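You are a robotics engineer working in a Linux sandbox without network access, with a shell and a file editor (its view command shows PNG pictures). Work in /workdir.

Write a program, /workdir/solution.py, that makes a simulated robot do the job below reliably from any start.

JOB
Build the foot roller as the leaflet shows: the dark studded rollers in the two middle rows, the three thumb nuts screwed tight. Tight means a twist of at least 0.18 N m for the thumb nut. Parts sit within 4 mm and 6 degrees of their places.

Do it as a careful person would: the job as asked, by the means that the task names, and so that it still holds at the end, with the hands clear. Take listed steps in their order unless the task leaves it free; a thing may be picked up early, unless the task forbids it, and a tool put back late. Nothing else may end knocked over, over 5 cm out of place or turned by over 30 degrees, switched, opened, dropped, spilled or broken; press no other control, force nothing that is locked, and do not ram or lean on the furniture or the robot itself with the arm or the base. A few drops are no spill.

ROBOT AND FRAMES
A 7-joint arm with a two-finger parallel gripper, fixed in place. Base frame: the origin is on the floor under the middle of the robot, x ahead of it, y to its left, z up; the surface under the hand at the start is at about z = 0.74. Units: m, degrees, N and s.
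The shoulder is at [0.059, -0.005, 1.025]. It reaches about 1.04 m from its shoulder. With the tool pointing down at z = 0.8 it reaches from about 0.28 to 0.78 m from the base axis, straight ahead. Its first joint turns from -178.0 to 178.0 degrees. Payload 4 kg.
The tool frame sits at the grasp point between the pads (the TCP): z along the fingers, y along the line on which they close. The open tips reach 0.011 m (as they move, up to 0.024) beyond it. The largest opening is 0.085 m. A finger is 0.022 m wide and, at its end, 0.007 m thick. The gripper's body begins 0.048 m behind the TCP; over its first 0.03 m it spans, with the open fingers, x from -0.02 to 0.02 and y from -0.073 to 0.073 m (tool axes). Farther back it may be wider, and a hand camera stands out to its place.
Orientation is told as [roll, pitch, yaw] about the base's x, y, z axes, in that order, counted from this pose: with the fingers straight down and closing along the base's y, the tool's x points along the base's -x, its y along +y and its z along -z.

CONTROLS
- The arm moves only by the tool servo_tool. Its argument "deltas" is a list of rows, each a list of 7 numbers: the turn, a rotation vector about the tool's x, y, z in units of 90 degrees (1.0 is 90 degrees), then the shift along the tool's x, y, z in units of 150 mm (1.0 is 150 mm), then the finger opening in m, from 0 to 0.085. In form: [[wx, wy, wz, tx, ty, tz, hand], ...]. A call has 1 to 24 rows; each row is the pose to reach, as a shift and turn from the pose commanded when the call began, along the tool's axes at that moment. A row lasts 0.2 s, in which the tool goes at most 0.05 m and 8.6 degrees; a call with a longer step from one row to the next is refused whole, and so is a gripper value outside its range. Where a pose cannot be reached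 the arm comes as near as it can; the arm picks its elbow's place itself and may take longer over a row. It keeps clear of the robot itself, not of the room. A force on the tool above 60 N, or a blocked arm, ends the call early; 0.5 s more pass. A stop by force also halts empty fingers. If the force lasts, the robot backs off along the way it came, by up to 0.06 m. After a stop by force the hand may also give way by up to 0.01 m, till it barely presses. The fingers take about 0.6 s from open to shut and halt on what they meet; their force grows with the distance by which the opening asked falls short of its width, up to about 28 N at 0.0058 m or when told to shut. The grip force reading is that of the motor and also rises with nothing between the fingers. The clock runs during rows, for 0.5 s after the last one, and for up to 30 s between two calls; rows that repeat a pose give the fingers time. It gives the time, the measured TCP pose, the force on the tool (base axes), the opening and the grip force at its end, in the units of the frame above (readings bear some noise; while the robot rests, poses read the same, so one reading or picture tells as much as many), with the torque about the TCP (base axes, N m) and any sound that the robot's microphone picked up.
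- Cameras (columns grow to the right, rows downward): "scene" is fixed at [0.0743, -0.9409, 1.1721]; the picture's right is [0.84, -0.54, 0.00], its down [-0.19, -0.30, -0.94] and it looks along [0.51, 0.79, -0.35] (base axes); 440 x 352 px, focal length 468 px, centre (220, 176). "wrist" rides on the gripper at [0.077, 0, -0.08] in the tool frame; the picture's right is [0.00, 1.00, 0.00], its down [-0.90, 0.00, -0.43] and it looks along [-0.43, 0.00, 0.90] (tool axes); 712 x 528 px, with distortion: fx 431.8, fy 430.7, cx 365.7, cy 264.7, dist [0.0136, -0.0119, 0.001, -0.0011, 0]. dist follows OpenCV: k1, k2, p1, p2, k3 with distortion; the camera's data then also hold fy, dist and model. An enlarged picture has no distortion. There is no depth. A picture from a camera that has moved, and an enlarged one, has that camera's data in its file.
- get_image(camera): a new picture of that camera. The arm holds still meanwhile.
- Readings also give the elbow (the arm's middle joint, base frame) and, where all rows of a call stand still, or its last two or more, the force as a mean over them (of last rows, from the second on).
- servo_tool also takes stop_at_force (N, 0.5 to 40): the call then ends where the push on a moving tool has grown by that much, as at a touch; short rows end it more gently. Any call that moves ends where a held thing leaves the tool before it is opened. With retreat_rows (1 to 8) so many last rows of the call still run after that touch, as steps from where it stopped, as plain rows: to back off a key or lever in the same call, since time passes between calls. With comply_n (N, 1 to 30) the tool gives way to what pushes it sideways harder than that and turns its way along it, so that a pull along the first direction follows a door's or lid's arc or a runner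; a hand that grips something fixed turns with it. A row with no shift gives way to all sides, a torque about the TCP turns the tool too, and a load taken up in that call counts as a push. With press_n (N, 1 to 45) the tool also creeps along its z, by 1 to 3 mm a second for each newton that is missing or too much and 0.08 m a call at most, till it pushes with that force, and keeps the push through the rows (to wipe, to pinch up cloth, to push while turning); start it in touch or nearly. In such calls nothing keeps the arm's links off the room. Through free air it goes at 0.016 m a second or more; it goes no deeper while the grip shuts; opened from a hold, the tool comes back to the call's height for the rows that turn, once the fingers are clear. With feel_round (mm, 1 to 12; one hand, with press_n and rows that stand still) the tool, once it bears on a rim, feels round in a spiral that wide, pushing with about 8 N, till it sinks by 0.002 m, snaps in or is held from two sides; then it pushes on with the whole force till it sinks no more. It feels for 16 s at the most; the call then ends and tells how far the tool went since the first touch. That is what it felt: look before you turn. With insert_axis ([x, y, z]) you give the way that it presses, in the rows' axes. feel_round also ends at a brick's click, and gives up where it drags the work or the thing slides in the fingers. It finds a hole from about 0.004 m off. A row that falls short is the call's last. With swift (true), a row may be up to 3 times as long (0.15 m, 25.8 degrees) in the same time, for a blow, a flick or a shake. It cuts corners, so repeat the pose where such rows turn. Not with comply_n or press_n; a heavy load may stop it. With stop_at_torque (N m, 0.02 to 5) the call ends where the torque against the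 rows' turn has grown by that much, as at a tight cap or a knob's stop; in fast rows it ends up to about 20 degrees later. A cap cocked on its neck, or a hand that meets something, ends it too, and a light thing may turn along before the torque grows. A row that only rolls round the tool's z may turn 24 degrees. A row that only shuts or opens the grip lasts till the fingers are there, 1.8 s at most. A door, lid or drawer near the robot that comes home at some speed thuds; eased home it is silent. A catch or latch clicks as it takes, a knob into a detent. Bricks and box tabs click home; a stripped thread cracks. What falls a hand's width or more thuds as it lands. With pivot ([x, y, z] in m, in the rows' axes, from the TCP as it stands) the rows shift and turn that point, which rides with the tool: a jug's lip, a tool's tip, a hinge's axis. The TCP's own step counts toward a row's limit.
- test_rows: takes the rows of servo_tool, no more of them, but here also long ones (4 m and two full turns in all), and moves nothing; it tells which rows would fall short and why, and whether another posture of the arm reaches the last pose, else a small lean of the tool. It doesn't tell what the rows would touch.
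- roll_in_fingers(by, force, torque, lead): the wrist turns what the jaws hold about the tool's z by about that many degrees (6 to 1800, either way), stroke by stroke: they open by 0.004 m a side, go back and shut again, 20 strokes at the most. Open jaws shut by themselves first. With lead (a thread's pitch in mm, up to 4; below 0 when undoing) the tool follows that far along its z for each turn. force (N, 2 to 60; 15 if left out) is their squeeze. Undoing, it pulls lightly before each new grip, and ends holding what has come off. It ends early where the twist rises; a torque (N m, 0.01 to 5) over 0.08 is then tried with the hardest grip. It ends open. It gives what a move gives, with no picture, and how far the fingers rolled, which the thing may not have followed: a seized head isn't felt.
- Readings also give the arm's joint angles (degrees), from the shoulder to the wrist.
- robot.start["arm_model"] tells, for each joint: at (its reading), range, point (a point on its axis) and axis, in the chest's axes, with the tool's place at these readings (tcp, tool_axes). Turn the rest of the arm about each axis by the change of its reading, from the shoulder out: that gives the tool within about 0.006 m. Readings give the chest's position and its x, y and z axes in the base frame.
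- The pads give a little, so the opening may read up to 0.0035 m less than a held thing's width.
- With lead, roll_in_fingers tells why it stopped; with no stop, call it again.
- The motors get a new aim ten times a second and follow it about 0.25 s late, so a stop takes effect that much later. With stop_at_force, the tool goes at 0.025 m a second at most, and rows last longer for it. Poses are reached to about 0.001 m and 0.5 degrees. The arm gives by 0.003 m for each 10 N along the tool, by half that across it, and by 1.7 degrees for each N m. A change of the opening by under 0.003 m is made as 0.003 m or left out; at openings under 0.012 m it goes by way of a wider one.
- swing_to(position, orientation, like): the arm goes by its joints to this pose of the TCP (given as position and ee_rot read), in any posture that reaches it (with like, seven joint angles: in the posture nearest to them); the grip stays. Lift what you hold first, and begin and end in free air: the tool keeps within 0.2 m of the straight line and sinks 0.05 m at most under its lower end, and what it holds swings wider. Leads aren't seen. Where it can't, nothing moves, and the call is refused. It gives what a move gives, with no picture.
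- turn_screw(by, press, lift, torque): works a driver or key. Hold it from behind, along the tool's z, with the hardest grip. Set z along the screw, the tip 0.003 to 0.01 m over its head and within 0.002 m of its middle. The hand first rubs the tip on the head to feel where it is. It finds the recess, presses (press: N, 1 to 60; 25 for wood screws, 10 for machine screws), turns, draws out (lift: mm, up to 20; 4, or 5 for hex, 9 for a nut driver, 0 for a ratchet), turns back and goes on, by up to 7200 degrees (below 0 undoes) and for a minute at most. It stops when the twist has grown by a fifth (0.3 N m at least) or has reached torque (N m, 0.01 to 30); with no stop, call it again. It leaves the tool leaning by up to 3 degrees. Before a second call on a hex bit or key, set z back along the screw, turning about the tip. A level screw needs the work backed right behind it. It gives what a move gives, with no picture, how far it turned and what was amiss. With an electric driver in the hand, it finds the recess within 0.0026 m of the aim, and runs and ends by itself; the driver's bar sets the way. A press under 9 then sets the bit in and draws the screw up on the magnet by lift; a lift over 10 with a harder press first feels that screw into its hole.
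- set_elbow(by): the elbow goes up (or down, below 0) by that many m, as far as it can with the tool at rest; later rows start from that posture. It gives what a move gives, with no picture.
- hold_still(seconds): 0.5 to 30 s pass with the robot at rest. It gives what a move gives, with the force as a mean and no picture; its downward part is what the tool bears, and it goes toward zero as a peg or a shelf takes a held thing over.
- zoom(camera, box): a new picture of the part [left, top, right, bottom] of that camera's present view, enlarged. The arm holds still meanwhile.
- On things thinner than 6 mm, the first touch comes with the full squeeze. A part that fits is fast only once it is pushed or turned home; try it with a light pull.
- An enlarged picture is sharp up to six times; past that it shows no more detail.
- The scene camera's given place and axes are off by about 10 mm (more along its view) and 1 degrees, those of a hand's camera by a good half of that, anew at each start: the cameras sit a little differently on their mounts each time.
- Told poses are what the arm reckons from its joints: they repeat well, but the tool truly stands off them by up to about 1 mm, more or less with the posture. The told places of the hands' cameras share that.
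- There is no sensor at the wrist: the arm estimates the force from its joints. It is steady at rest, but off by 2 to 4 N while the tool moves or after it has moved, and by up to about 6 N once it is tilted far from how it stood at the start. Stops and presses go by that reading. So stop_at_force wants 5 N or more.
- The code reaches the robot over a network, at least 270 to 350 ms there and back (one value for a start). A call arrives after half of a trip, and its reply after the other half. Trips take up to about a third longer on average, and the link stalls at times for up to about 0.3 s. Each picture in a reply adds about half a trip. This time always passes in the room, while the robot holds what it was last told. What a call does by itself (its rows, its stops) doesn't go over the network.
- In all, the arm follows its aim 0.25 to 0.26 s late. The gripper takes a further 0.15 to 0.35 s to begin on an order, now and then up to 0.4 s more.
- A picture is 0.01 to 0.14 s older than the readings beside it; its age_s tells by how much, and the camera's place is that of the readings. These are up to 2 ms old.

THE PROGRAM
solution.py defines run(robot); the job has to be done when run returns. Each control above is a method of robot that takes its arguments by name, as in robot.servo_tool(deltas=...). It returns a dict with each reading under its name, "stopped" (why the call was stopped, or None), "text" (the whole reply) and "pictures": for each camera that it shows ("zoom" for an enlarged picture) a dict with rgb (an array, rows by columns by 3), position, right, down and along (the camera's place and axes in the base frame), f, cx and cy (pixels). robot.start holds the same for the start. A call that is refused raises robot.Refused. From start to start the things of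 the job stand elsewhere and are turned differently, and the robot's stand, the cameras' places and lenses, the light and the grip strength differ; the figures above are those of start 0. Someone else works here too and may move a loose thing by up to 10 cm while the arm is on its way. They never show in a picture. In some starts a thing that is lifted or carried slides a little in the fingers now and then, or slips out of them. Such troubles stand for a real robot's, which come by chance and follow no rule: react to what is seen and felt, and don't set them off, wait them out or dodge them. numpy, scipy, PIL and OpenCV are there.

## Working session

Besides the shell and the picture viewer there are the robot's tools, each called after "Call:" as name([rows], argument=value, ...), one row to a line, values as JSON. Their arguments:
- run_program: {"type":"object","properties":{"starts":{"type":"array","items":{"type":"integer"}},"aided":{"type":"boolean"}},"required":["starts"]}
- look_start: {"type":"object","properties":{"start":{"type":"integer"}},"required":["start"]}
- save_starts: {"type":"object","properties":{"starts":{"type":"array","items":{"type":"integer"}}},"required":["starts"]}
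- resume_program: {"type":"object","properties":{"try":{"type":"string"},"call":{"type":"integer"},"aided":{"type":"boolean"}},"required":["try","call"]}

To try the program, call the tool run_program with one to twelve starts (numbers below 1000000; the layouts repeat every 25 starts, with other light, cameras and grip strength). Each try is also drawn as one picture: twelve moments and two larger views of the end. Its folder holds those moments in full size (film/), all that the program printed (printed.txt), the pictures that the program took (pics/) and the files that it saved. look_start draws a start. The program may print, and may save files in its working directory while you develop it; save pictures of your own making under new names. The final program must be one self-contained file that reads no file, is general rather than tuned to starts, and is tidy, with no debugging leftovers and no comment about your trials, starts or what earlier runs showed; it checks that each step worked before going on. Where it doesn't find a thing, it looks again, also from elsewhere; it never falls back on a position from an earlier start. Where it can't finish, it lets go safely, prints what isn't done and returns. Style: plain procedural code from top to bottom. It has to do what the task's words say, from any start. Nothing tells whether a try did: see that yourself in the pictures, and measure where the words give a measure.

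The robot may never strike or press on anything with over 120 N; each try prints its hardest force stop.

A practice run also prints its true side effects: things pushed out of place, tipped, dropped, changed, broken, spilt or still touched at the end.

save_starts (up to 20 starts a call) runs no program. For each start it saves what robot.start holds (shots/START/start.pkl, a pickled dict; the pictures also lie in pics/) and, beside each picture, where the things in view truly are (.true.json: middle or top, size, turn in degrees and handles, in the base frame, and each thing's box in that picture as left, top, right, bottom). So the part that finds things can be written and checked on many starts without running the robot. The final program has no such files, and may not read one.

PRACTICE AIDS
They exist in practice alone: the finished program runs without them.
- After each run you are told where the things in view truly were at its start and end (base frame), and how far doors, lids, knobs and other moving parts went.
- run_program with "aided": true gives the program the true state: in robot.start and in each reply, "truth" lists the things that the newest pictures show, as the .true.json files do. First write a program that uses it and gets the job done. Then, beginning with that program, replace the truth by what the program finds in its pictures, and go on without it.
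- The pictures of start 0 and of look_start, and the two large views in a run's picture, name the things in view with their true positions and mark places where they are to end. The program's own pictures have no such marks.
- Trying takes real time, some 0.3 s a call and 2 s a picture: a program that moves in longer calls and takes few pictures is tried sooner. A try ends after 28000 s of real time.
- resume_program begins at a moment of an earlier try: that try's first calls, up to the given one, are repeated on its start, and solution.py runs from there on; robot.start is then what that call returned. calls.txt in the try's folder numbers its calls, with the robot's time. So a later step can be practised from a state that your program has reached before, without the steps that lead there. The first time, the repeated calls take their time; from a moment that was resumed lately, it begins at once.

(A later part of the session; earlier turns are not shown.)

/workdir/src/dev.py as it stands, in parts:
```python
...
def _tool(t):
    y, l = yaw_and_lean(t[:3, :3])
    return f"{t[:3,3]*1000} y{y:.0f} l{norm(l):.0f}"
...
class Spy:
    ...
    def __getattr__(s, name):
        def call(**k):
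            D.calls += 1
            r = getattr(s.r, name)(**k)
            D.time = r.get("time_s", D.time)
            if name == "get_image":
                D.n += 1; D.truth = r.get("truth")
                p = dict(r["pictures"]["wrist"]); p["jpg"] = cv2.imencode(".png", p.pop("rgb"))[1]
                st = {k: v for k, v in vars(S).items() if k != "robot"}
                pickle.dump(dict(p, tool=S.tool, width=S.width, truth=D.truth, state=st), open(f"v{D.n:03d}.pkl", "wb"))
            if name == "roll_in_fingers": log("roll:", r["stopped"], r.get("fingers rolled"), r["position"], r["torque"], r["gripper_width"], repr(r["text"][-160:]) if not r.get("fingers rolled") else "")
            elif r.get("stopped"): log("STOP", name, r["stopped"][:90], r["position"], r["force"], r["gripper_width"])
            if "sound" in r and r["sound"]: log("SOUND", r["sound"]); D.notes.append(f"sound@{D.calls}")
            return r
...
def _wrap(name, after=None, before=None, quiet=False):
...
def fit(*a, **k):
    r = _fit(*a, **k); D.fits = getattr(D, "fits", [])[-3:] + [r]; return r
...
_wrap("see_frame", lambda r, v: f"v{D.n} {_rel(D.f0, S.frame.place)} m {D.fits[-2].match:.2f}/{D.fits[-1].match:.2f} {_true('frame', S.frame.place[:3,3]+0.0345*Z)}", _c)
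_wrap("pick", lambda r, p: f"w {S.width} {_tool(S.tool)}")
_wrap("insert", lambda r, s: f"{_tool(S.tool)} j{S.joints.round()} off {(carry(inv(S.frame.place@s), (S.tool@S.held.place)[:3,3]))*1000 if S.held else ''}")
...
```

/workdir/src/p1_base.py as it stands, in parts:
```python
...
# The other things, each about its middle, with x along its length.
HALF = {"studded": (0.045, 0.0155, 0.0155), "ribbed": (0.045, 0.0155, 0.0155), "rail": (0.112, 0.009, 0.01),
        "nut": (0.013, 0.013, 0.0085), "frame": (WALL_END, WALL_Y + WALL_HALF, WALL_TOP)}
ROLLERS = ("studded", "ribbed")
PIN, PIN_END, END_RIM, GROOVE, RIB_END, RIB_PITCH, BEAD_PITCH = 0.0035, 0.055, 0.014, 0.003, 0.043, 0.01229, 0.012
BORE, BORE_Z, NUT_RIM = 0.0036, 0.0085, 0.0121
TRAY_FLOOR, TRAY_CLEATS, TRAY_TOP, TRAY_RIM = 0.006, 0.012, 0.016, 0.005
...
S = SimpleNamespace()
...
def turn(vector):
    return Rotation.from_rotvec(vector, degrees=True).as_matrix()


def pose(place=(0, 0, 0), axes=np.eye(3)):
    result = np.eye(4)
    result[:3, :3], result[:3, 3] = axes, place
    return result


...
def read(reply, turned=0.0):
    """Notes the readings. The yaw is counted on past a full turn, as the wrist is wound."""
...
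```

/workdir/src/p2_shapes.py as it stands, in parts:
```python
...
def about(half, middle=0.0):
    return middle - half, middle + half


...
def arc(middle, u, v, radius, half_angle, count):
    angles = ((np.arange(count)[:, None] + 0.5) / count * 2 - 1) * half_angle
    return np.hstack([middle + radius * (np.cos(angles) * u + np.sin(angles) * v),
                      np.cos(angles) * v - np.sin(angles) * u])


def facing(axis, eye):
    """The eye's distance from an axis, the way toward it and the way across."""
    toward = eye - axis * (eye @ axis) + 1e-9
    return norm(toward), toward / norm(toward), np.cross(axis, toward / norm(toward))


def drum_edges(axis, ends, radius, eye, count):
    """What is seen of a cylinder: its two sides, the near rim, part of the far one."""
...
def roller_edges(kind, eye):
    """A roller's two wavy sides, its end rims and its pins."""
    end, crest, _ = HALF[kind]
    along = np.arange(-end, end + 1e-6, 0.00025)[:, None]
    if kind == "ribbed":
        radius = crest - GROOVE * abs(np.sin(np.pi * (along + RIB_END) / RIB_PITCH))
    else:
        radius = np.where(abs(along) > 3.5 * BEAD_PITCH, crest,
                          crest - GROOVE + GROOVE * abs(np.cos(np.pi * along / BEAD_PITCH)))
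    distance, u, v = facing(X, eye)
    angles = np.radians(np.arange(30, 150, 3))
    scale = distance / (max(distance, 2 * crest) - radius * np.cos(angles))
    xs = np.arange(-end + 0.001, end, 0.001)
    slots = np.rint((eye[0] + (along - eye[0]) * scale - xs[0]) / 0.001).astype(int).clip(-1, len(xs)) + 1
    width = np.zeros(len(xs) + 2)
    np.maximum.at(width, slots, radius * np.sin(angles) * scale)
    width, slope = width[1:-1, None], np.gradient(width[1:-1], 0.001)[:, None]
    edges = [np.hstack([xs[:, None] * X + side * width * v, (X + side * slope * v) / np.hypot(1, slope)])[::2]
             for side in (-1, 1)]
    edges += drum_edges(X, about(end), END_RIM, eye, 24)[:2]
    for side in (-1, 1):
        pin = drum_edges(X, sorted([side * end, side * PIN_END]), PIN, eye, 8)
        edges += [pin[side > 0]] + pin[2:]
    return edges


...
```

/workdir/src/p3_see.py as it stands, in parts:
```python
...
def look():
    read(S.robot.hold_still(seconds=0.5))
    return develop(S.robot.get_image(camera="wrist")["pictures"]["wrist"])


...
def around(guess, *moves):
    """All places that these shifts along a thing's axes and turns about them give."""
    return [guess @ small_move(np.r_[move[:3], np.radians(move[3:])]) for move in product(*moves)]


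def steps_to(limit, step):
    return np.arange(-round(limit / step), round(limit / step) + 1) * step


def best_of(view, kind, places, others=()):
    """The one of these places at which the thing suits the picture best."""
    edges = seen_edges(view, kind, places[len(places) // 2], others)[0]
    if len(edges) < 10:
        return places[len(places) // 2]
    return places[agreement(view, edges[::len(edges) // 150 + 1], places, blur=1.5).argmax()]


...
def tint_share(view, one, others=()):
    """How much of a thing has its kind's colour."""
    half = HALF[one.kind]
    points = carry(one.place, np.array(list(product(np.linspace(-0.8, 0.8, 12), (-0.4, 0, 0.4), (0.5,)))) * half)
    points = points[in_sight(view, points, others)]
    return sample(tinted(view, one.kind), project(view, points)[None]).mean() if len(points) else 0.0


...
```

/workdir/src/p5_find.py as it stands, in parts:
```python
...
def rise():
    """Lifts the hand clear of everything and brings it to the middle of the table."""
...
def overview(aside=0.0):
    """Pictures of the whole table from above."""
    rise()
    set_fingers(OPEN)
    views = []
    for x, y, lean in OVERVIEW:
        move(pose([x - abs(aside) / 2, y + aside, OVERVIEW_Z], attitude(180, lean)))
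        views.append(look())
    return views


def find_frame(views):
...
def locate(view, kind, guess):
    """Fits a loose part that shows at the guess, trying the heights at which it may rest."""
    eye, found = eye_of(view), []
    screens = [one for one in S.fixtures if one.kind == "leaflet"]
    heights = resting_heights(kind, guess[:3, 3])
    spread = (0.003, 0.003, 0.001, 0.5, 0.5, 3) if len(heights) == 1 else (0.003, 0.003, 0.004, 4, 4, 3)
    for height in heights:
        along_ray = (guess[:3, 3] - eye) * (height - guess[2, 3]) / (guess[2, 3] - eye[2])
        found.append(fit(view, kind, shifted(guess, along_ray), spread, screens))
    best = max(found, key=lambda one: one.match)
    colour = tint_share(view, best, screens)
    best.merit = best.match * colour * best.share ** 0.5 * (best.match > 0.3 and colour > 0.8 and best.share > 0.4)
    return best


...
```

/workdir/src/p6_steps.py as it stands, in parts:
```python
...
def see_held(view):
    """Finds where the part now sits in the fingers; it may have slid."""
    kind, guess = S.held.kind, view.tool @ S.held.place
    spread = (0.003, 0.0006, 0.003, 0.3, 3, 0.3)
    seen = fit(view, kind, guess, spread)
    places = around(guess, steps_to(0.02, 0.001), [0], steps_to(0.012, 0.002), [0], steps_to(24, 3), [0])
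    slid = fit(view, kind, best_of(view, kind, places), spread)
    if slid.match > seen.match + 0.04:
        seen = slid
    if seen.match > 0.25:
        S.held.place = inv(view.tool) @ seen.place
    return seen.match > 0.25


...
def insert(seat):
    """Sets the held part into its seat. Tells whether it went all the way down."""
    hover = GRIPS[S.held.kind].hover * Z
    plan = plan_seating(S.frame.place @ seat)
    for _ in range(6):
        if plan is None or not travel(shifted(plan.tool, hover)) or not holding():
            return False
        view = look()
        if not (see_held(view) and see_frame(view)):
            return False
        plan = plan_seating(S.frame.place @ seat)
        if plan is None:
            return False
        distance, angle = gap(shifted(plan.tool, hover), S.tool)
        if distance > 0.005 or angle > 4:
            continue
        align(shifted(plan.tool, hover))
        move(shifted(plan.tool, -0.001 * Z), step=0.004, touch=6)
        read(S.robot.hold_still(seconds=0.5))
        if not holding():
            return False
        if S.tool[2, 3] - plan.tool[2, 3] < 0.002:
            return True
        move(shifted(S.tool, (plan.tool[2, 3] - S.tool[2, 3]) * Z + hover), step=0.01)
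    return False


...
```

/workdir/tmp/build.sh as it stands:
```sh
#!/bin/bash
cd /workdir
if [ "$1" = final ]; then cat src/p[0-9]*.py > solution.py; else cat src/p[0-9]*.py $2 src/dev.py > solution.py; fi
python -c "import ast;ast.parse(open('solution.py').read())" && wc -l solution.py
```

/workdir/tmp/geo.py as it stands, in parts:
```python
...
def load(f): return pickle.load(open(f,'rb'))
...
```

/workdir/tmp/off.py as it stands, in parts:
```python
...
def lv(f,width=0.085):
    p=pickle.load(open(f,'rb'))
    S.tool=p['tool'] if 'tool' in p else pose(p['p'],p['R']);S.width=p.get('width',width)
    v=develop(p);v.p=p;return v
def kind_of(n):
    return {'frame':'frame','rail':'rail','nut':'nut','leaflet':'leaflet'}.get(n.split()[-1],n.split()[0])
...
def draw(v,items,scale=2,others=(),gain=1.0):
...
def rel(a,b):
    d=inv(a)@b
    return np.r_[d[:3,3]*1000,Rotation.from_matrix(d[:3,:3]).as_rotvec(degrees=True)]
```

```bash
cd /workdir && cat tmp/off.py tmp/mont.py; ls runs/010_start8 | head -20; sed -n 1,45p runs/010_start8/calls.txt | cut -c1-170
```

```text
import pickle,glob,time,sys,os
exec(''.join(open(f).read() for f in sorted(glob.glob('/workdir/src/p[0-9]*.py'))))
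np.set_printoptions(precision=2,suppress=True,linewidth=200)
NOM=np.array([[0,1,0],[-0.9023,0,-0.4312],[-0.4312,0,0.9023]])
NOMINAL=pose([0.077,0,-0.08],NOM.T)
def mount8():
    x=np.r_[np.array([-5.3,3.5,-5.6])/1000,np.radians([-0.41,-0.22,0.48])]
    return pose(NOMINAL[:3,3]+NOM.T@x[:3],(Rotation.from_rotvec(x[3:]).as_matrix()@NOM).T)
S.mount=NOMINAL;S.built=[];S.doubt=0.001
def lv(f,width=0.085):
    p=pickle.load(open(f,'rb'))
    S.tool=p['tool'] if 'tool' in p else pose(p['p'],p['R']);S.width=p.get('width',width)
    v=develop(p);v.p=p;return v
def kind_of(n):
    return {'frame':'frame','rail':'rail','nut':'nut','leaflet':'leaflet'}.get(n.split()[-1],n.split()[0])
def true_things(T):
    out=[]
    for t in T:
        k=kind_of(t['name']);c=np.array(t['centre'],float)
        if k=='frame': out.append(thing(k,pose([c[0],c[1],TABLE],turn(Z*(t['yaw']+90)))))
        elif k=='rail': out.append(thing(k,pose(c,turn(Z*(t['yaw']+90)))))
        elif k=='leaflet': out.append(thing(k,pose(c,turn(Z*(t['yaw']+90))@turn(Y*30))))
        elif k in HALF: out.append(thing(k,pose(c,turn(Z*t['yaw']))))
    return out
def draw(v,items,scale=2,others=(),gain=1.0):
    im=np.clip(v.image[:,:,::-1]*115*gain,0,255).astype(np.uint8)
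    im=cv2.resize(im,None,fx=scale,fy=scale,interpolation=2)
    for it in items:
        e,_=seen_edges(v,it.kind,it.place,[o for o in others if o is not it])
        if not len(e):continue
        px,w=traced(v,e,it.place)
        for p,d in zip(px,w):
            q=(p+0.5)*scale-0.5
            cv2.line(im,tuple(np.rint((q-d*1.5)*16).astype(int)),tuple(np.rint((q+d*1.5)*16).astype(int)),(255,255,0),1,cv2.LINE_AA,4)
    return im
def rel(a,b):
    d=inv(a)@b
    return np.r_[d[:3,3]*1000,Rotation.from_matrix(d[:3,:3]).as_rotvec(degrees=True)]
import cv2,sys,numpy as np,pickle
# usage: mont.py out cols width files...
out,cols,w=sys.argv[1],int(sys.argv[2]),int(sys.argv[3])
ims=[]
for f in sys.argv[4:]:
    im=pickle.load(open(f,'rb'))['rgb'][:,:,::-1].copy() if f.endswith('pkl') else cv2.imread(f)
    im=cv2.resize(im,(w,int(w*0.7416)),interpolation=cv2.INTER_AREA if im.shape[1]>w else cv2.INTER_CUBIC)
    cv2.putText(im,f.split('/')[-1][:-4],(4,14),0,0.5,(255,255,0),1)
    ims.append(im)
while len(ims)%cols: ims.append(ims[0]*0)
cv2.imwrite(out,np.vstack([np.hstack(ims[i:i+cols]) for i in range(0,len(ims),cols)]))
calls.txt
film
film.png
log.txt
pics
printed.txt
solution.py
v001.pkl
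v002.pkl
v003.pkl
v004.pkl
v005.pkl
v006.pkl
v007.pkl
v008.pkl
v009.pkl
v010.pkl
v011.pkl
v012.pkl
v013.pkl
1 1.3 s servo_tool
2 11.6 s swing_to
3 12.8 s servo_tool
4 14.1 s hold_still
5 14.4 s get_image
6 17.9 s servo_tool
7 19.2 s hold_still
8 19.5 s get_image
9 22.0 s servo_tool
10 23.3 s hold_still
11 23.6 s get_image
12 29.3 s servo_tool
13 30.5 s servo_tool
14 31.8 s hold_still
15 32.1 s get_image
16 35.0 s servo_tool
17 36.3 s hold_still
18 36.6 s get_image
19 40.1 s servo_tool
20 41.4 s hold_still
21 41.7 s get_image
22 45.1 s servo_tool
23 46.5 s hold_still
24 46.8 s get_image
25 52.2 s servo_tool
26 53.5 s hold_still
27 53.8 s get_image
28 59.2 s servo_tool
29 60.5 s hold_still
30 60.8 s get_image
31 66.3 s servo_tool
32 67.7 s hold_still
33 68.0 s get_image
34 73.5 s servo_tool
35 74.8 s hold_still
36 75.1 s get_image
37 97.0 s servo_tool
38 99.6 s servo_tool
39 101.0 s servo_tool
40 102.3 s hold_still
41 102.7 s get_image
42 105.0 s servo_tool
43 106.2 s servo_tool
44 107.5 s servo_tool
45 108.7 s servo_tool
```

```bash
cd /workdir && python - <<'E'
s=open('tmp/off.py').read()
s=s.replace("""    p=pickle.load(open(f,'rb'))
""","""    p=pickle.load(open(f,'rb'))
    if 'jpg' in p: p['rgb']=cv2.imdecode(p['jpg'],1)
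    if 'state' in p: vars(S).update(p['state'])
""")
open('tmp/off.py','w').write(s)
s=open('tmp/mont.py').read()
s=s.replace("im=pickle.load(open(f,'rb'))['rgb'][:,:,::-1].copy() if","im=rgb(pickle.load(open(f,'rb')))[:,:,::-1].copy() if").replace("ims=[]","ims=[]\ndef rgb(p): return p['rgb'] if 'rgb' in p else cv2.imdecode(p['jpg'],1)")
open('tmp/mont.py','w').write(s)
E
cat > tmp/t7.py <<'E'
exec(open('/workdir/tmp/off.py').read())
for i in list(range(1,14))+[19,26,32]:
    v=lv(f'runs/010_start8/v{i:03d}.pkl'); print(i,S.tool[:3,3],round(S.yaw),S.joints.round())
v=lv('runs/010_start8/v032.pkl')
part=min(S.loose,key=lambda p:norm(p.place[:3,3]-[.74,.127,.76]))
L=locate(v,'studded',part.place);print(L.match,L.share,tint_share(v,L))
cv2.imwrite('tmp/a.png',draw(v,[L],scale=1))
E
python tmp/t7.py
```

```text
1 [ 0.56 -0.1   1.05] 180 [-11.   9.   7. 105. -17.  36.  28.]
2 [ 0.56 -0.45  1.05] 180 [-50.  37.   6.  63. -33.  65.  65.]
3 [ 0.66 -0.55  1.05] 180 [-57.  55.  -1.  37. -44.  63.  69.]
4 [0.56 0.25 1.05] 180 [ 44.  17.  10.  94.  22.  44. -48.]
5 [0.36 0.25 1.05] 180 [ 57.   1.   1. 110.  25.  56. -67.]
6 [ 0.36 -0.1   1.05] 180 [ 51. -32.  47. 124.  29.  56. -15.]
7 [ 0.36 -0.45  1.05] 180 [ 69. -54.  85.  81.  45.  77.  26.]
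8 [ 0.64 -0.1   0.93] 180 [142. -57. 114.  65.  50.  86. -18.]
9 [ 0.64 -0.13  0.9 ] 90 [ 159.  -50.  142.   72.   55.   78. -115.]
10 [ 0.64 -0.1   0.9 ] 180 [127. -50. 112. 100.  68.  47. -40.]
11 [ 0.64 -0.07  0.9 ] 270 [133. -76.  89.  63.  54.  90.  72.]
12 [0.55 0.13 0.81] 270 [156. -67. 105.  93.  67.  75.  27.]
13 [ 0.62 -0.04  0.82] 270 [141. -70. 103.  81.  68.  81.  51.]
19 [ 0.56 -0.1   1.05] 180 [-12.   9.   6. 105. -17.  37.  28.]
26 [0.68 0.13 0.81] 270 [166. -73. 109.  62.  66.  83.  47.]
32 [0.74 0.13 0.81] 270 [174. -81.  95.  38.  81.  94.  59.]
0.45726313798812684 0.9395973154362416 0.7240126
```

View /workdir/tmp/a.png

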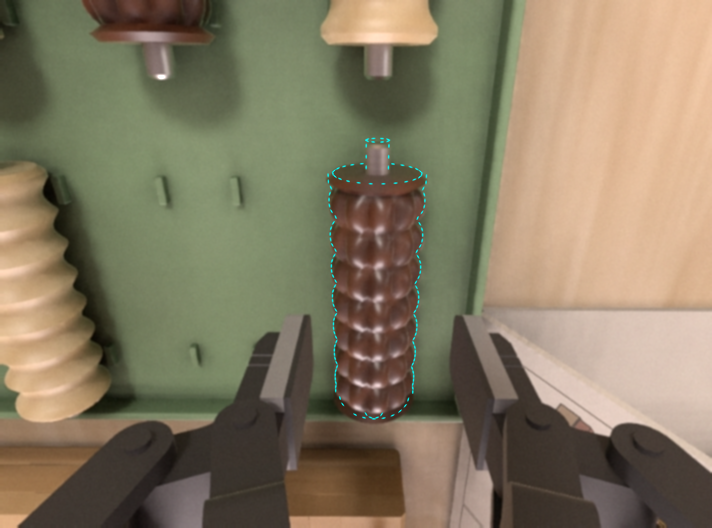

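```bash
cd /workdir && cat > tmp/ed.py <<'E'
import sys,glob
def sub(old,new,count=1):
    hits=[f for f in sorted(glob.glob('/workdir/src/*.py')) if old in open(f).read()]
    assert len(hits)==1,(hits,old[:80])
    s=open(hits[0]).read(); assert s.count(old)==count,(s.count(old),old[:80])
    open(hits[0],'w').write(s.replace(old,new))
E
python - <<'E'
exec(open('/workdir/tmp/ed.py').read())
sub("(-0.4, 0, 0.4), (0.5,)","(-0.6, -0.3, 0, 0.3, 0.6), (0.4,)")
sub("best.match > 0.3 and colour > 0.8","best.match > 0.3 and colour > 0.6")
sub("""        views.append(look())
    return views
""","""        views.append(look())
    rise()
    return views
""")
sub("if S.tool[2, 3] - plan.tool[2, 3] < 0.002:","if S.tool[2, 3] - plan.tool[2, 3] < 0.0035:")
sub('''_wrap("pick", lambda r, p: f"w {S.width} {_tool(S.tool)}")''','''_wrap("pick", lambda r, p: f"w {S.width} {_tool(S.tool)}", quiet=True)''')
sub('''r["stopped"][:90]''','''r["stopped"][8:50]''')
E
tmp/build.sh
```

```text
1220 solution.py
```

Call:
run_program(starts=[8], aided=true)

```text
start 8: the program ran to its end; ended at 988 s after 491 calls; force stops 0; side effects: none; picture: runs/011_start8/film.png
truly, at the start (base frame, m): foot roller frame middle [0.64, -0.1, 0.774], turned -90.0 degrees; ribbed roller middle [0.552, 0.254, 0.762], turned -90.0 degrees; ribbed roller middle [0.614, 0.126, 0.762], turned -90.0 degrees; studded roller middle [0.552, 0.126, 0.762], turned -90.0 degrees; studded roller middle [0.676, 0.254, 0.762], turned -90.0 degrees; studded roller middle [0.676, 0.126, 0.762], turned -90.0 degrees; studded roller middle [0.738, 0.126, 0.762], turned -90.0 degrees; ribbed roller middle [0.614, 0.254, 0.762], turned -90.0 degrees; ribbed roller middle [0.738, 0.254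, 0.762], turned -90.0 degrees; cover rail middle [0.645, -0.3, 0.762], turned -90.0 degrees; cover rail middle [0.645, -0.352, 0.762], turned -90.0 degrees; cover rail middle [0.645, -0.404, 0.762], turned -90.0 degrees; thumb nut middle [0.386, -0.241, 0.748], turned 74.0 degrees; thumb nut middle [0.726, -0.489, 0.754], turned -26.0 degrees; thumb nut middle [0.76, -0.574, 0.748], turned -67.0 degrees; roller tray middle [0.645, 0.19, 0.748], turned -90.0 degrees
truly, at the end (base frame, m): foot roller frame middle [0.64, -0.1, 0.774], turned -90.0 degrees; ribbed roller middle [0.552, 0.254, 0.762], turned -90.0 degrees; ribbed roller middle [0.562, -0.042, 0.773], turned -90.0 degrees; studded roller middle [0.614, -0.16, 0.773], turned -90.0 degrees; studded roller middle [0.667, -0.161, 0.773], turned -90.0 degrees; studded roller middle [0.615, -0.042, 0.773], turned -90.0 degrees; studded roller middle [0.666, -0.042, 0.773], turned -90.0 degrees; ribbed roller middle [0.614, 0.254, 0.762], turned -90.0 degrees; ribbed roller middle [0.419, -0.051, 0.756], turned -91.0 degrees; cover rail middle [0.645, -0.3, 0.762], turned -90.0 degrees; cover rail middle [0.645, -0.352, 0.762], turned -90.0 degrees; cover rail middle [0.645, -0.404, 0.762], turned -90.0 degrees; thumb nut middle [0.386, -0.241, 0.748], turned 74.0 degrees; thumb nut middle [0.726, -0.489, 0.754], turned -26.0 degrees; thumb nut middle [0.76, -0.574, 0.748], turned -67.0 degrees; foot roller leaflet middle [0.877, -0.1, 0.873], turned -90.0 degrees
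Not done: ribbed, ribbed, ribbed, rail, rail, rail, nut, nut, nut
notes: insert@270 build_in@270 see_again@311 pick@311 build_in@311 see_again@346 pick@346 build_in@346 see_again@381 pick@381 build_in@381 see_again@416 pick@416 build_in@416 see_again@451 pick@451 build_in@451 see_again@486 pick@486 build_in@486 | pics 82 calls 491 cpu 150
```

```bash
cd /workdir && sed -n 3,80p runs/011_start8/log.txt | cut -c1-175
```

```text
[ 38    82]  --- studded [-26.   59.5  33. ]
[ 43   112]      see_again True v12 [677.7 128.1 761.9] err [ 1.7  2.1 -0.1] (tilt 0) tool [677.3 127.7 810. ] y-90 l0 j[  2.  58. -23.  59.  21.  66.  66.] 
[ 59   136]      see_held True v13 slid [ 0.2 -0.2  2.1  0.   0.8 -0. ] m 0.37/0.43 err [1.5 2.3 2.3] (tilt 1) 
[ 59   136]      see_frame True v13 [ 0.1  0.6  0.2  0.  -0.1 -0.1] m 0.71/0.71 err [1.8 0.5 0.7] (tilt 0) 
[ 64   146]      STOP servo_tool in row 11: the force on the tool changed b [0.6156, -0.0401, 0.792] [0.6, 0.0, 1.5] 0.0312
[ 65   147]    insert True [615.6 -40.1 792. ] y-90 l1 j[-17.  51. -23.  81.  22.  52.  78.] off [ 0.4 -0.3  2.3] 
[ 69   152]      see_frame True v14 [ 0.1 -0.1 -0.3 -0.   0.1  0. ] m 0.72/0.72 err [1.9 0.3 0.4] (tilt 0) 
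[ 69   152]    sits_right True [-0.5 -0.6  0.3 -1.1  2.4 -0.2] m 0.53 err [ 0.7  1.8 -0.2] (tilt 0) 
[ 69   152]  --- studded [26.  59.5 33. ]
[ 74   160]      see_again True v15 [739.6 128.1 761.6] err [ 1.6  2.1 -0.4] (tilt 0) tool [739.  128.2 810.5] y-90 l0 j[  5.  68. -21.  37.  20.  77.  72.] 
[ 90   185]      see_held True v16 slid [-0.  -0.4  0.3 -0.   0.2 -0.1] m 0.41/0.45 err [2.2 1.9 0.7] (tilt 1) 
[ 90   185]      see_frame True v16 [-0.1 -0.1 -0.3 -0.  -0.  -0. ] m 0.67/0.67 err [1.8 0.2 0.1] (tilt 0) 
[ 95   195]      STOP servo_tool in row 11: the force on the tool changed b [0.6674, -0.0395, 0.7901] [0.3, 0.9, 1.9] 0.0312
[ 96   196]    insert True [667.4 -39.5 790.1] y-90 l0 j[-14.  57. -22.  67.  22.  60.  80.] off [-0.1 -0.1  1. ] 
[100   201]      see_frame True v17 [ 0.3 -0.1  0.  -0.1 -0.   0. ] m 0.66/0.66 err [2.1 0.1 0.1] (tilt 0) 
[100   201]    sits_right True [-1.1 -0.1  0.2 -1.3  2.6 -0.3] m 0.48 err [ 2.   1.7 -0.5] (tilt 0) 
[100   201]  --- studded [-26.  -59.5  33. ]
[105   209]      see_again True v18 [553.2 128.  761.6] err [ 1.2  2.  -0.4] (tilt 0) tool [552.7 127.4 808.9] y-90 l0 j[  1.  44. -22.  91.  21.  48.  59.] 
[121   233]      see_held True v19 slid [ 0.6 -0.4  1.  -0.   0.1  0. ] m 0.38/0.40 err [1.5 1.8 1. ] (tilt 1) 
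[121   233]      see_frame True v19 [-0.8  0.2  0.1  0.1  0.  -0. ] m 0.66/0.66 err [1.3 0.3 0.2] (tilt 0) 
[127   244]    insert True [ 615.2 -159.4  790.7] y-90 l0 j[-27.  53. -22.  76.  22.  55.  91.] off [ 0.8 -0.3  0.9] 
[131   249]      see_frame True v20 [ 0.3  0.2  0.  -0.   0.  -0. ] m 0.66/0.66 err [1.6 0.6 0.2] (tilt 0) 
[131   249]    sits_right True [-0.4 -0.3  0.4 -1.2  2.5 -0. ] m 0.48 err [ 1.7  1.1 -0.2] (tilt 0) 
[131   249]  --- studded [ 26.  -59.5  33. ]
[136   258]      see_again True v21 [677.7 256.2 761.5] err [ 1.7  2.2 -0.5] (tilt 0) tool [678.1 257.  809.4] y-90 l0 j[ 16.  64. -20.  46.  19.  72.  59.] 
[146   277]      see_held True v22 slid [ 0.3 -0.4  0.5 -0.   0.  -0.1] m 0.40/0.44 err [1.5 1.9 0.6] (tilt 0) 
[146   277]      see_frame True v22 [ 0.  -0.3 -0.3  0.  -0.   0.1] m 0.63/0.63 err [ 1.6  0.2 -0.1] (tilt 0) 
[151   286]      STOP servo_tool in row 11: the force on the tool changed b [0.6681, -0.159, 0.7907] [0.2, 0.0, 2.0] 0.0312
[152   288]    insert True [ 668.  -159.   790.7] y-90 l0 j[-24.  59. -22.  61.  21.  63.  93.] off [ 0.4 -0.6  1. ] 
[156   293]      see_frame True v23 [ 0.   0.   0.1 -0.  -0.1  0. ] m 0.65/0.65 err [1.6 0.3 0.1] (tilt 0) 
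[156   293]    sits_right True [-0.8 -0.8 -0.  -1.3  1.2 -0. ] m 0.39 err [ 0.8  1.9 -0.3] (tilt 0) 
[156   293]  --- ribbed [-78.   59.5  33. ]
[161   301]      see_again True v24 [615.5 128.7 764.4] err [1.5 2.7 2.4] (tilt 0) tool [616.  128.6 809.8] y-90 l0 j[  2.  51. -21.  76.  20.  56.  64.] 
[177   326]      see_held True v25 slid [ 0.5 -0.2  0.4  0.  -0.1  0. ] m 0.44/0.45 err [1.2 3.2 2.8] (tilt 1) 
[177   326]      see_frame True v25 [-0.   0.6  1.   0.2  0.1  0. ] m 0.57/0.57 err [1.6 0.9 1.1] (tilt 0) 
[182   334]      STOP servo_tool in row 5: the force on the tool changed by [0.5633, -0.0393, 0.812] [1.0, 0.7, 0.7] 0.0316
[187   340]      see_held True v26 slid [-0.  -0.  -0.1  0.   0.2  0. ] m 0.41/0.45 err [1.7 2.9 2.7] (tilt 1) 
[187   340]      see_frame True v26 [-0.   0.1 -0.   0.  -0.   0. ] m 0.58/0.58 err [1.6 1.  1.1] (tilt 0) 
[193   351]    insert True [563.  -39.1 793.6] y-90 l1 j[-17.  45. -20.  93.  21.  45.  77.] off [0.4 0.  2.1] 
[197   356]      see_frame True v27 [-0.1 -0.2 -0.6 -0.  -0.  -0. ] m 0.59/0.59 err [1.5 0.8 0.5] (tilt 0) 
[197   356]    sits_right True [ 0.3  0.3  2.3 -0.4  0.8 -0. ] m 0.45 err [1.3 2.  0. ] (tilt 0) 
[197   356]  --- ribbed [78.  59.5 33. ]
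[202   364]      see_again True v28 [739.5 254.8 763. ] err [1.5 0.8 1. ] (tilt 0) tool [740.2 254.  812.1] y-90 l15 j[  8.  71. -26.  31.  10.  75.  72.] 
[218   390]      see_held True v29 slid [ 0.8 -0.3  2.1 -0.  -2.3  0. ] m 0.38/0.37 err [1.7 1.5 4. ] (tilt 0) 
[218   390]      see_frame True v29 [ 0.4 -1.   0.1 -0.  -0.1 -0.1] m 0.61/0.61 err [ 1.9 -0.2  0.5] (tilt 0) 
[221   397]      STOP servo_tool in row 9: the force on the tool changed by [0.7192, -0.0436, 0.7966] [0.3, 0.3, 1.9] 0.0316
[226   403]      see_held True v30 slid [-0.2 -0.  -0.3  0.  -2.6  0.1] m 0.38/0.47 err [1.2 1.9 3.6] (tilt 2) 
[226   403]      see_frame True v30 [ 0.2  0.2  0.   0.  -0.  -0. ] m 0.63/0.63 err [ 2.  -0.   0.5] (tilt 0) 
[231   412]      STOP servo_tool in row 9: the force on the tool changed by [0.7196, -0.0424, 0.7985] [0.2, 0.5, 0.9] 0.0312
[236   418]      see_held True v31 slid [-0.   0.   0.1  0.   0.   0.1] m 0.45/0.45 err [1.5 1.6 3.3] (tilt 4) 
[236   418]      see_frame True v31 [-0.2 -0.   0.1 -0.   0.   0. ] m 0.61/0.61 err [ 1.8 -0.1  0.6] (tilt 0) 
[238   424]      STOP servo_tool in row 10: the force on the tool changed b [0.7197, -0.0425, 0.7978] [0.5, 0.1, 0.8] 0.0312
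[243   430]      see_held True v32 slid [ 0.   0.   0.1  0.  -0.5  0. ] m 0.46/0.46 err [1.8 1.6 3.5] (tilt 4) 
[243   430]      see_frame True v32 [ 0.3 -0.  -0.1  0.  -0.  -0. ] m 0.61/0.61 err [ 2.1 -0.1  0.5] (tilt 0) 
[248   439]      STOP servo_tool in row 9: the force on the tool changed by [0.7195, -0.0422, 0.7987] [-0.3, 0.1, 3.3] 0.0312
[253   445]      see_held True v33 slid [-0.1 -0.  -0.2  0.  -0.3  0.1] m 0.47/0.47 err [1.9 1.3 3.5] (tilt 4) 
[253   445]      see_frame True v33 [ 0.  0. -0. -0. -0.  0.] m 0.62/0.62 err [ 2.2 -0.1  0.4] (tilt 0) 
[258   454]      STOP servo_tool in row 9: the force on the tool changed by [0.7193, -0.042, 0.7988] [1.0, 1.2, 2.5] 0.0312
[263   460]      see_held True v34 slid [ 0.  -0.  -0.2  0.  -0.2  0. ] m 0.46/0.46 err [2.2 1.5 2.7] (tilt 4) 
[263   460]      see_frame True v34 [-0.1  0.2  0.3 -0.   0.  -0. ] m 0.61/0.61 err [2.  0.1 0.7] (tilt 0) 
[268   470]      STOP servo_tool in row 10: the force on the tool changed b [0.7199, -0.042, 0.7982] [1.3, -0.4, 0.4] 0.0312
[270   473]    insert False [720.  -42.8 820.2] y-90 l9 j[-16.  63. -23.  47.  12.  73.  91.] off [-0.5 -0.4 27.9] cpu8
[270   473]  build_in False  cpu10
[274   481]  STOP servo_tool in row 7: the force on the tool changed by [0.4198, -0.052, 0.7803] [-0.6, -0.5, 1.4] 0.0312
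[306   539]  survey True rai[ 646.2 -405.2  762.1]0.84 rai[ 647.6 -353.4  762.1]0.82 nut[ 727.5 -490.6  754.4]0.77 rai[ 647.7 -301.2  762.1]0.77 nut[ 388.9 -241.5  748.5]0.70 
[306   539]  --- ribbed [78.  59.5 33. ]
[311   563]      see_again False v42 [420.9 -50.8 756. ] err [ 1.9  0.2 -0. ] (tilt 0) tool [421.  -50.9 804.7] y89 l0 j[  5.  31.  18. 121. -18.  31. -65.] 
[311   563]    pick False w 0.0416 [421.  -50.9 804.7] y89 l0 
[311   563]  build_in False  
[341   622]  survey True rai[ 645.9 -353.4  762.1]0.84 rai[ 648.8 -300.3  762.1]0.82 rai[ 646.  -406.   761.9]0.82 nut[ 726.8 -490.6  754.5]0.78 nut[ 389.  -239.9  748.3]0.68 
[341   622]  --- ribbed [78.  59.5 33. ]
[346   645]      see_again False v50 [421.  -50.  755.8] err [ 2.   1.  -0.2] (tilt 0) tool [420.7 -50.3 803.9] y90 l0 j[  5.  31.  18. 122. -18.  30. -64.] 
[346   645]    pick False w 0.0424 [420.7 -50.3 803.9] y90 l0 
[346   645]  build_in False  
[376   705]  survey True rai[ 647.2 -301.7  762.3]0.82 rai[ 645.5 -352.7  761.8]0.82 rai[ 647.4 -406.2  762.1]0.81 nut[ 728.8 -491.1  754.5]0.75 nut[ 388.9 -241.6  748.7]0.69 
[376   705]  --- ribbed [78.  59.5 33. ]
[381   730]      see_again False v58 [421.  -49.8 755.7] err [ 2.   1.2 -0.3] (tilt 0) tool [421.1 -49.2 804. ] y89 l0 j[  5.  31.  18. 121. -18.  30. -65.] 
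[381   730]    pick False w 0.0416 [421.1 -49.2 804. ] y89 l0 
```

```bash
cd /workdir && cat > tmp/t8.py <<'E'
exec(open('/workdir/tmp/off.py').read())
ims=[]
for i,kind,c in [(24,'ribbed',[.6155,.127,.7615]),(42,'ribbed',[.4205,-.05,.7555]),(15,'studded',[.7395,.127,.7615])]:
    v=lv(f'runs/011_start8/v{i:03d}.pkl')
    g=pose(c,turn(90*Z))
    L=fit(v,kind,g,(0.003,0.003,0.0001,.01,.01,3));print(L.match,L.share,tint_share(v,L),rel(g,L.place))
    im=draw(v,[L],scale=3); im0=draw(v,[],scale=3)
    ims+= [im[330:1330,950:1330],im0[330:1330,950:1330]][:1+(i==24)]
cv2.imwrite('tmp/a.png',np.hstack(ims))
E
python tmp/t8.py
```

```text
0.36063231646904514 0.9395973154362416 1.0 [0.3  0.02 0.02 0.   0.   0.54]
0.24844297322547138 0.9395973154362416 1.0 [-0.15  0.51  0.01  0.    0.   -0.29]
0.47746766245695255 0.9395973154362416 0.83793944 [ 0.85 -0.06  0.   -0.   -0.    0.17]
```

View /workdir/tmp/a.png

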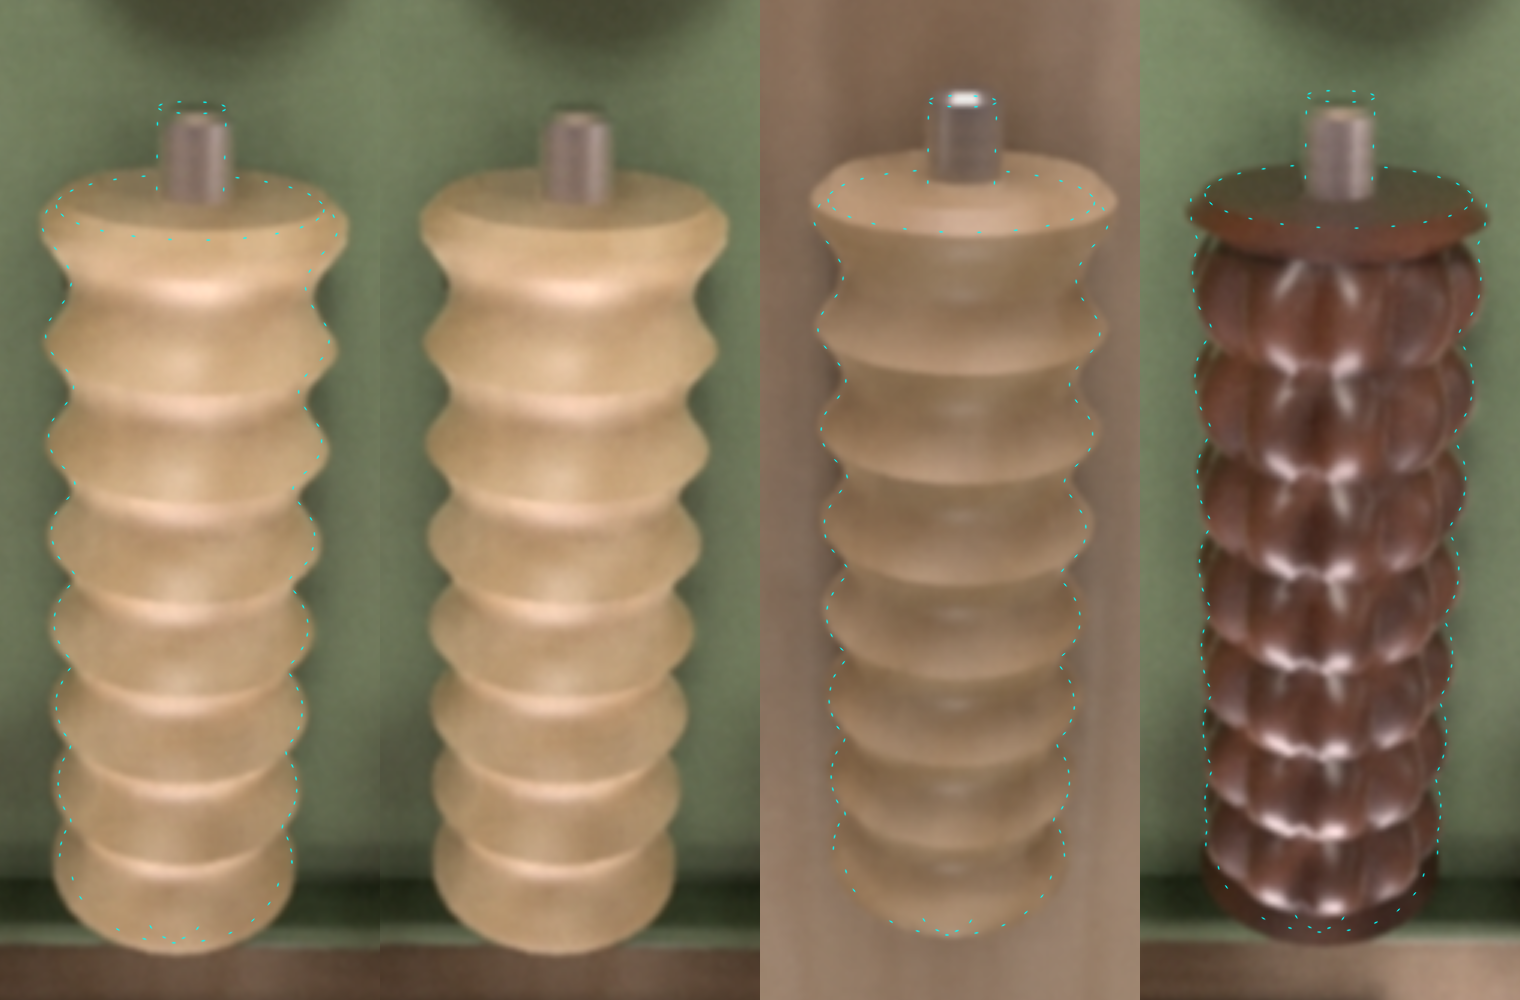

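```bash
cd /workdir && cat > tmp/t9.py <<'E'
exec(open('/workdir/tmp/off.py').read())
P={}
def roller_edges(kind, eye):
    p=P[kind];crest=p['R'];end=p['end']
    along = np.arange(-end, end + 1e-6, 0.00025)[:, None]
    if kind == "ribbed":
        s=abs(np.sin(np.pi * (along + p['E']) / (2*p['E']/7)))
        radius = crest - p['g'] * s**(p['k']*1000)
    else:
        s=abs(np.sin(np.pi * along / p['p']))
        radius = np.where(abs(along) > p['F'], crest, p['B'] - p['g'] * s**(p['k']*1000))
    radius=np.where(abs(along)>p['E'],crest+(p['rim']-crest)*(abs(along)-p['E'])/(end-p['E']),radius)
    distance, u, v = facing(X, eye)
    angles = np.radians(np.arange(30, 150, 3))
    scale = distance / (max(distance, 2 * crest) - radius * np.cos(angles))
    xs = np.arange(-end + 0.001, end, 0.001)
    slots = np.rint((eye[0] + (along - eye[0]) * scale - xs[0]) / 0.001).astype(int).clip(-1, len(xs)) + 1
    width = np.zeros(len(xs) + 2)
    np.maximum.at(width, slots, radius * np.sin(angles) * scale)
    width, slope = width[1:-1, None], np.gradient(width[1:-1], 0.001)[:, None]
    edges = [np.hstack([xs[:, None] * X + side * width * v, (X + side * slope * v) / np.hypot(1, slope)])[::2] for side in (-1, 1)]
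    for side in (-1, 1):
        if side*eye[0]>end: edges.append(arc(side*end*X,u,v,p['rim'],np.pi,32))
        else: edges.append(arc(side*p['E']*X,u,v,crest,1.3,16))
        pin = drum_edges(X, sorted([side * end, side * p['pe']]), p['pin'], eye, 8)
        edges += [pin[side > 0]] + pin[2:]
    return edges
P['ribbed']=dict(R=.016,end=.045,E=.043,g=.003,k=.0015,rim=.0145,pe=.054,pin=.0035)
P['studded']=dict(R=.016,end=.045,E=.0435,g=.002,k=.002,rim=.0145,pe=.054,pin=.0035,p=.012,F=.042,B=.0157)
data={'ribbed':[],'studded':[]}
for run,ids in (('011',[12,15,18,21,24,28,42,50,58,14,17,20,23,27]),('010',[12,26,32,40])):
  for i in ids:
    v=lv(f'runs/{run}_start8/v{i:03d}.pkl')
    t=min([t for t in v.p['truth'] if t['name'].endswith('ed roller')],key=lambda t:norm(np.array(t['centre'])-v.tool[:3,3]))
    k=kind_of(t['name']);c=np.array(t['centre'])+[.0016,.001,0.0001]
    v.mount=S.mount;v.others=[S.frame]
    data[k].append([v,pose(c,turn(t['yaw']*Z))])
def score(k,show=False):
    tot=0
    for d in data[k]:
        v,g=d;S.mount=v.mount
        L=fit(v,k,g,(0.003,0.003,0.0002,.01,.1,3),v.others,reaches=(4,2,2));tot+=L.match
        if show:
            F=fit(v,k,L.place,(0.003,0.003,0.004,.01,4,3),v.others)
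            print(round(L.match,2),rel(g,L.place)[:3],rel(L.place,F.place)[[0,2,4]])
    return tot/len(data[k])
for k in P:
    best=score(k)
    for step in (.0004,.0002,.0002,.0001):
        for n in P[k]:
            for sg in (1,-1):
                while True:
                    old=P[k][n];P[k][n]=old+sg*step*(.25 if n=='p' else 1);s=score(k)
                    if s>best+2e-4: best=s
                    else: P[k][n]=old;break
    print(k,round(best,3),{n:round(x*1000,2) for n,x in P[k].items()});score(k,True)
E
time python tmp/t9.py
```

```text
ribbed 0.568 {'R': 16.0, 'end': 46.5, 'E': 43.0, 'g': 2.9, 'k': 0.9, 'rim': 13.9, 'pe': 54.5, 'pin': 3.9}
0.7 [ 0.14 -0.04  0.04] [-0.09  0.45 -0.12]
0.66 [ 0.21 -0.19 -0.02] [ 0.1  -0.13 -1.04]
0.48 [ 1.03 -0.59  0.  ] [ 0.05 -0.11 -0.1 ]
0.48 [ 0.94 -0.64  0.04] [ 0.12  0.13 -0.19]
0.48 [ 0.83 -0.6   0.02] [ 0.11  0.25 -0.  ]
0.61 [ 0.4  -0.45 -0.  ] [-0.05  0.12  0.12]
studded 0.593 {'R': 16.1, 'end': 46.2, 'E': 43.9, 'g': 1.5, 'k': 1.2, 'rim': 13.8, 'pe': 53.8, 'pin': 2.1, 'p': 12.15, 'F': 43.8, 'B': 15.6}
0.62 [-0.12  0.01 -0.07] [ 0.05 -0.13  0.09]
0.61 [-0.04 -0.24 -0.05] [ 0.05 -0.12  0.01]
0.61 [-0.51 -0.48 -0.12] [ 0.09 -0.27  0.11]
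0.69 [-0.12 -0.17 -0.06] [0.   0.   0.22]
0.53 [-0.02 -0.29 -0.03] [ 0.27 -0.46 -0.34]
0.53 [ 0.33  0.34 -0.04] [ 0.28 -0.43 -0.21]
0.52 [ 0.48  0.37 -0.02] [ 0.15 -0.24 -0.15]
0.51 [ 0.14 -0.12 -0.01] [ 0.14 -0.21 -0.15]
0.63 [-1.02 -0.67 -0.1 ] [ 0.05 -0.2   0.13]
0.62 [-0.4  -0.08 -0.07] [ 0.03 -0.1   0.15]
0.62 [ 0.03 -0.18  0.01] [ 0.02 -0.03 -0.08]
0.62 [ 0.11 -0.06 -0.04] [ 0.03 -0.09  0.04]
real	0m30.812s
user	0m30.739s
sys	0m0.316s
```

```bash
cd /workdir && python - <<'E'
exec(open('/workdir/tmp/ed.py').read())
sub('''HALF = {"studded": (0.045, 0.0155, 0.0155), "ribbed": (0.045, 0.0155, 0.0155),''','''HALF = {"studded": (0.046, 0.016, 0.016), "ribbed": (0.046, 0.016, 0.016),''')
sub('''PIN, PIN_END, END_RIM, GROOVE, RIB_END, RIB_PITCH, BEAD_PITCH = 0.0035, 0.055, 0.014, 0.003, 0.043, 0.01229, 0.012
''','''PIN, PIN_END, END_RIM, FLANGE = 0.0035, 0.054, 0.014, 0.0435
RIB_PITCH, RIB_GROOVE, BEAD_PITCH, BEAD_GROOVE, BEAD_TOP = 0.01229, 0.003, 0.01215, 0.0014, 0.0156
''')
sub('''    if kind == "ribbed":
        radius = crest - GROOVE * abs(np.sin(np.pi * (along + RIB_END) / RIB_PITCH))
    else:
        radius = np.where(abs(along) > 3.5 * BEAD_PITCH, crest,
                          crest - GROOVE + GROOVE * abs(np.cos(np.pi * along / BEAD_PITCH)))
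''','''    if kind == "ribbed":
        radius = crest - RIB_GROOVE * abs(np.cos(np.pi * along / RIB_PITCH))
    else:
        radius = BEAD_TOP - BEAD_GROOVE * abs(np.sin(np.pi * along / BEAD_PITCH))
    radius = np.where(abs(along) > FLANGE, np.interp(abs(along), (FLANGE, end), (crest, END_RIM)), radius)
''')
sub('''    edges += drum_edges(X, about(end), END_RIM, eye, 24)[:2]
    for side in (-1, 1):
''','''    for side in (-1, 1):
        edges.append(arc(side * end * X, u, v, END_RIM, np.pi, 32) if side * eye[0] > end
                     else arc(side * FLANGE * X, u, v, crest, 1.3, 16))
''')
sub('''    seen = fit(view, kind, guess, spread)
    places = around(guess, steps_to(0.02, 0.001)''','''    seen = fit(view, kind, guess, (0.001, 0.0006, 0.0005, 0.3, 0.7, 0.3))
    places = around(guess, steps_to(0.02, 0.001)''')
sub('''    spread = (0.003, 0.0006, 0.003, 0.3, 3, 0.3)
''','')
sub('''best_of(view, kind, places), spread)
    if slid''','''best_of(view, kind, places), (0.003, 0.0006, 0.003, 0.3, 3, 0.3))
    if slid''')
E
tmp/build.sh
```

```text
1221 solution.py
```

Call:
run_program(starts=[8], aided=true)

```text
start 8: the program ran to its end; ended at 1498 s after 656 calls; force stops 0; side effects: none; picture: runs/012_start8/film.png
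truly, at the start (base frame, m): foot roller frame middle [0.64, -0.1, 0.774], turned -90.0 degrees; ribbed roller middle [0.552, 0.254, 0.762], turned -90.0 degrees; ribbed roller middle [0.614, 0.126, 0.762], turned -90.0 degrees; studded roller middle [0.552, 0.126, 0.762], turned -90.0 degrees; studded roller middle [0.676, 0.254, 0.762], turned -90.0 degrees; studded roller middle [0.676, 0.126, 0.762], turned -90.0 degrees; studded roller middle [0.738, 0.126, 0.762], turned -90.0 degrees; ribbed roller middle [0.614, 0.254, 0.762], turned -90.0 degrees; ribbed roller middle [0.738, 0.254, 0.762], turned -90.0 degrees; cover rail middle [0.645, -0.3, 0.762], turned -90.0 degrees; cover rail middle [0.645, -0.352, 0.762], turned -90.0 degrees; cover rail middle [0.645, -0.404, 0.762], turned -90.0 degrees; thumb nut middle [0.386, -0.241, 0.748], turned 74.0 degrees; thumb nut middle [0.726, -0.489, 0.754], turned -26.0 degrees; thumb nut middle [0.76, -0.574, 0.748], turned -67.0 degrees; roller tray middle [0.645, 0.19, 0.748], turned -90.0 degrees
truly, at the end (base frame, m): foot roller frame middle [0.64, -0.102, 0.774], turned -90.0 degrees; ribbed roller middle [0.562, -0.161, 0.773], turned -90.0 degrees; ribbed roller middle [0.562, -0.043, 0.773], turned -90.0 degrees; studded roller middle [0.614, -0.161, 0.773], turned -90.0 degrees; studded roller middle [0.667, -0.162, 0.773], turned -90.0 degrees; studded roller middle [0.613, -0.044, 0.773], turned -90.0 degrees; studded roller middle [0.667, -0.043, 0.773], turned -90.0 degrees; ribbed roller middle [0.719, -0.161, 0.773], turned -90.0 degrees; ribbed roller middle [0.719, -0.043, 0.773], turned -90.0 degrees; cover rail middle [0.64, 0.016, 0.789], turned -90.0 degrees; cover rail middle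 [0.641, -0.101, 0.789], turned -90.0 degrees; cover rail middle [0.64, -0.22, 0.789], turned -90.0 degrees; thumb nut middle [0.64, -0.015, 0.786], turned 153.0 degrees; thumb nut middle [0.726, -0.489, 0.754], turned -26.0 degrees; thumb nut middle [0.76, -0.574, 0.748], turned -67.0 degrees; foot roller leaflet middle [0.877, -0.1, 0.873], turned -90.0 degrees
Not done: nut, nut, nut
notes: tighten@413 build_in@413 pick@457 build_in@457 plan_grasp@495 pick@495 build_in@495 see_again@530 pick@530 build_in@530 plan_grasp@568 pick@568 build_in@568 pick@613 build_in@613 plan_grasp@651 pick@651 build_in@651 | pics 103 calls 656 cpu 1796
```

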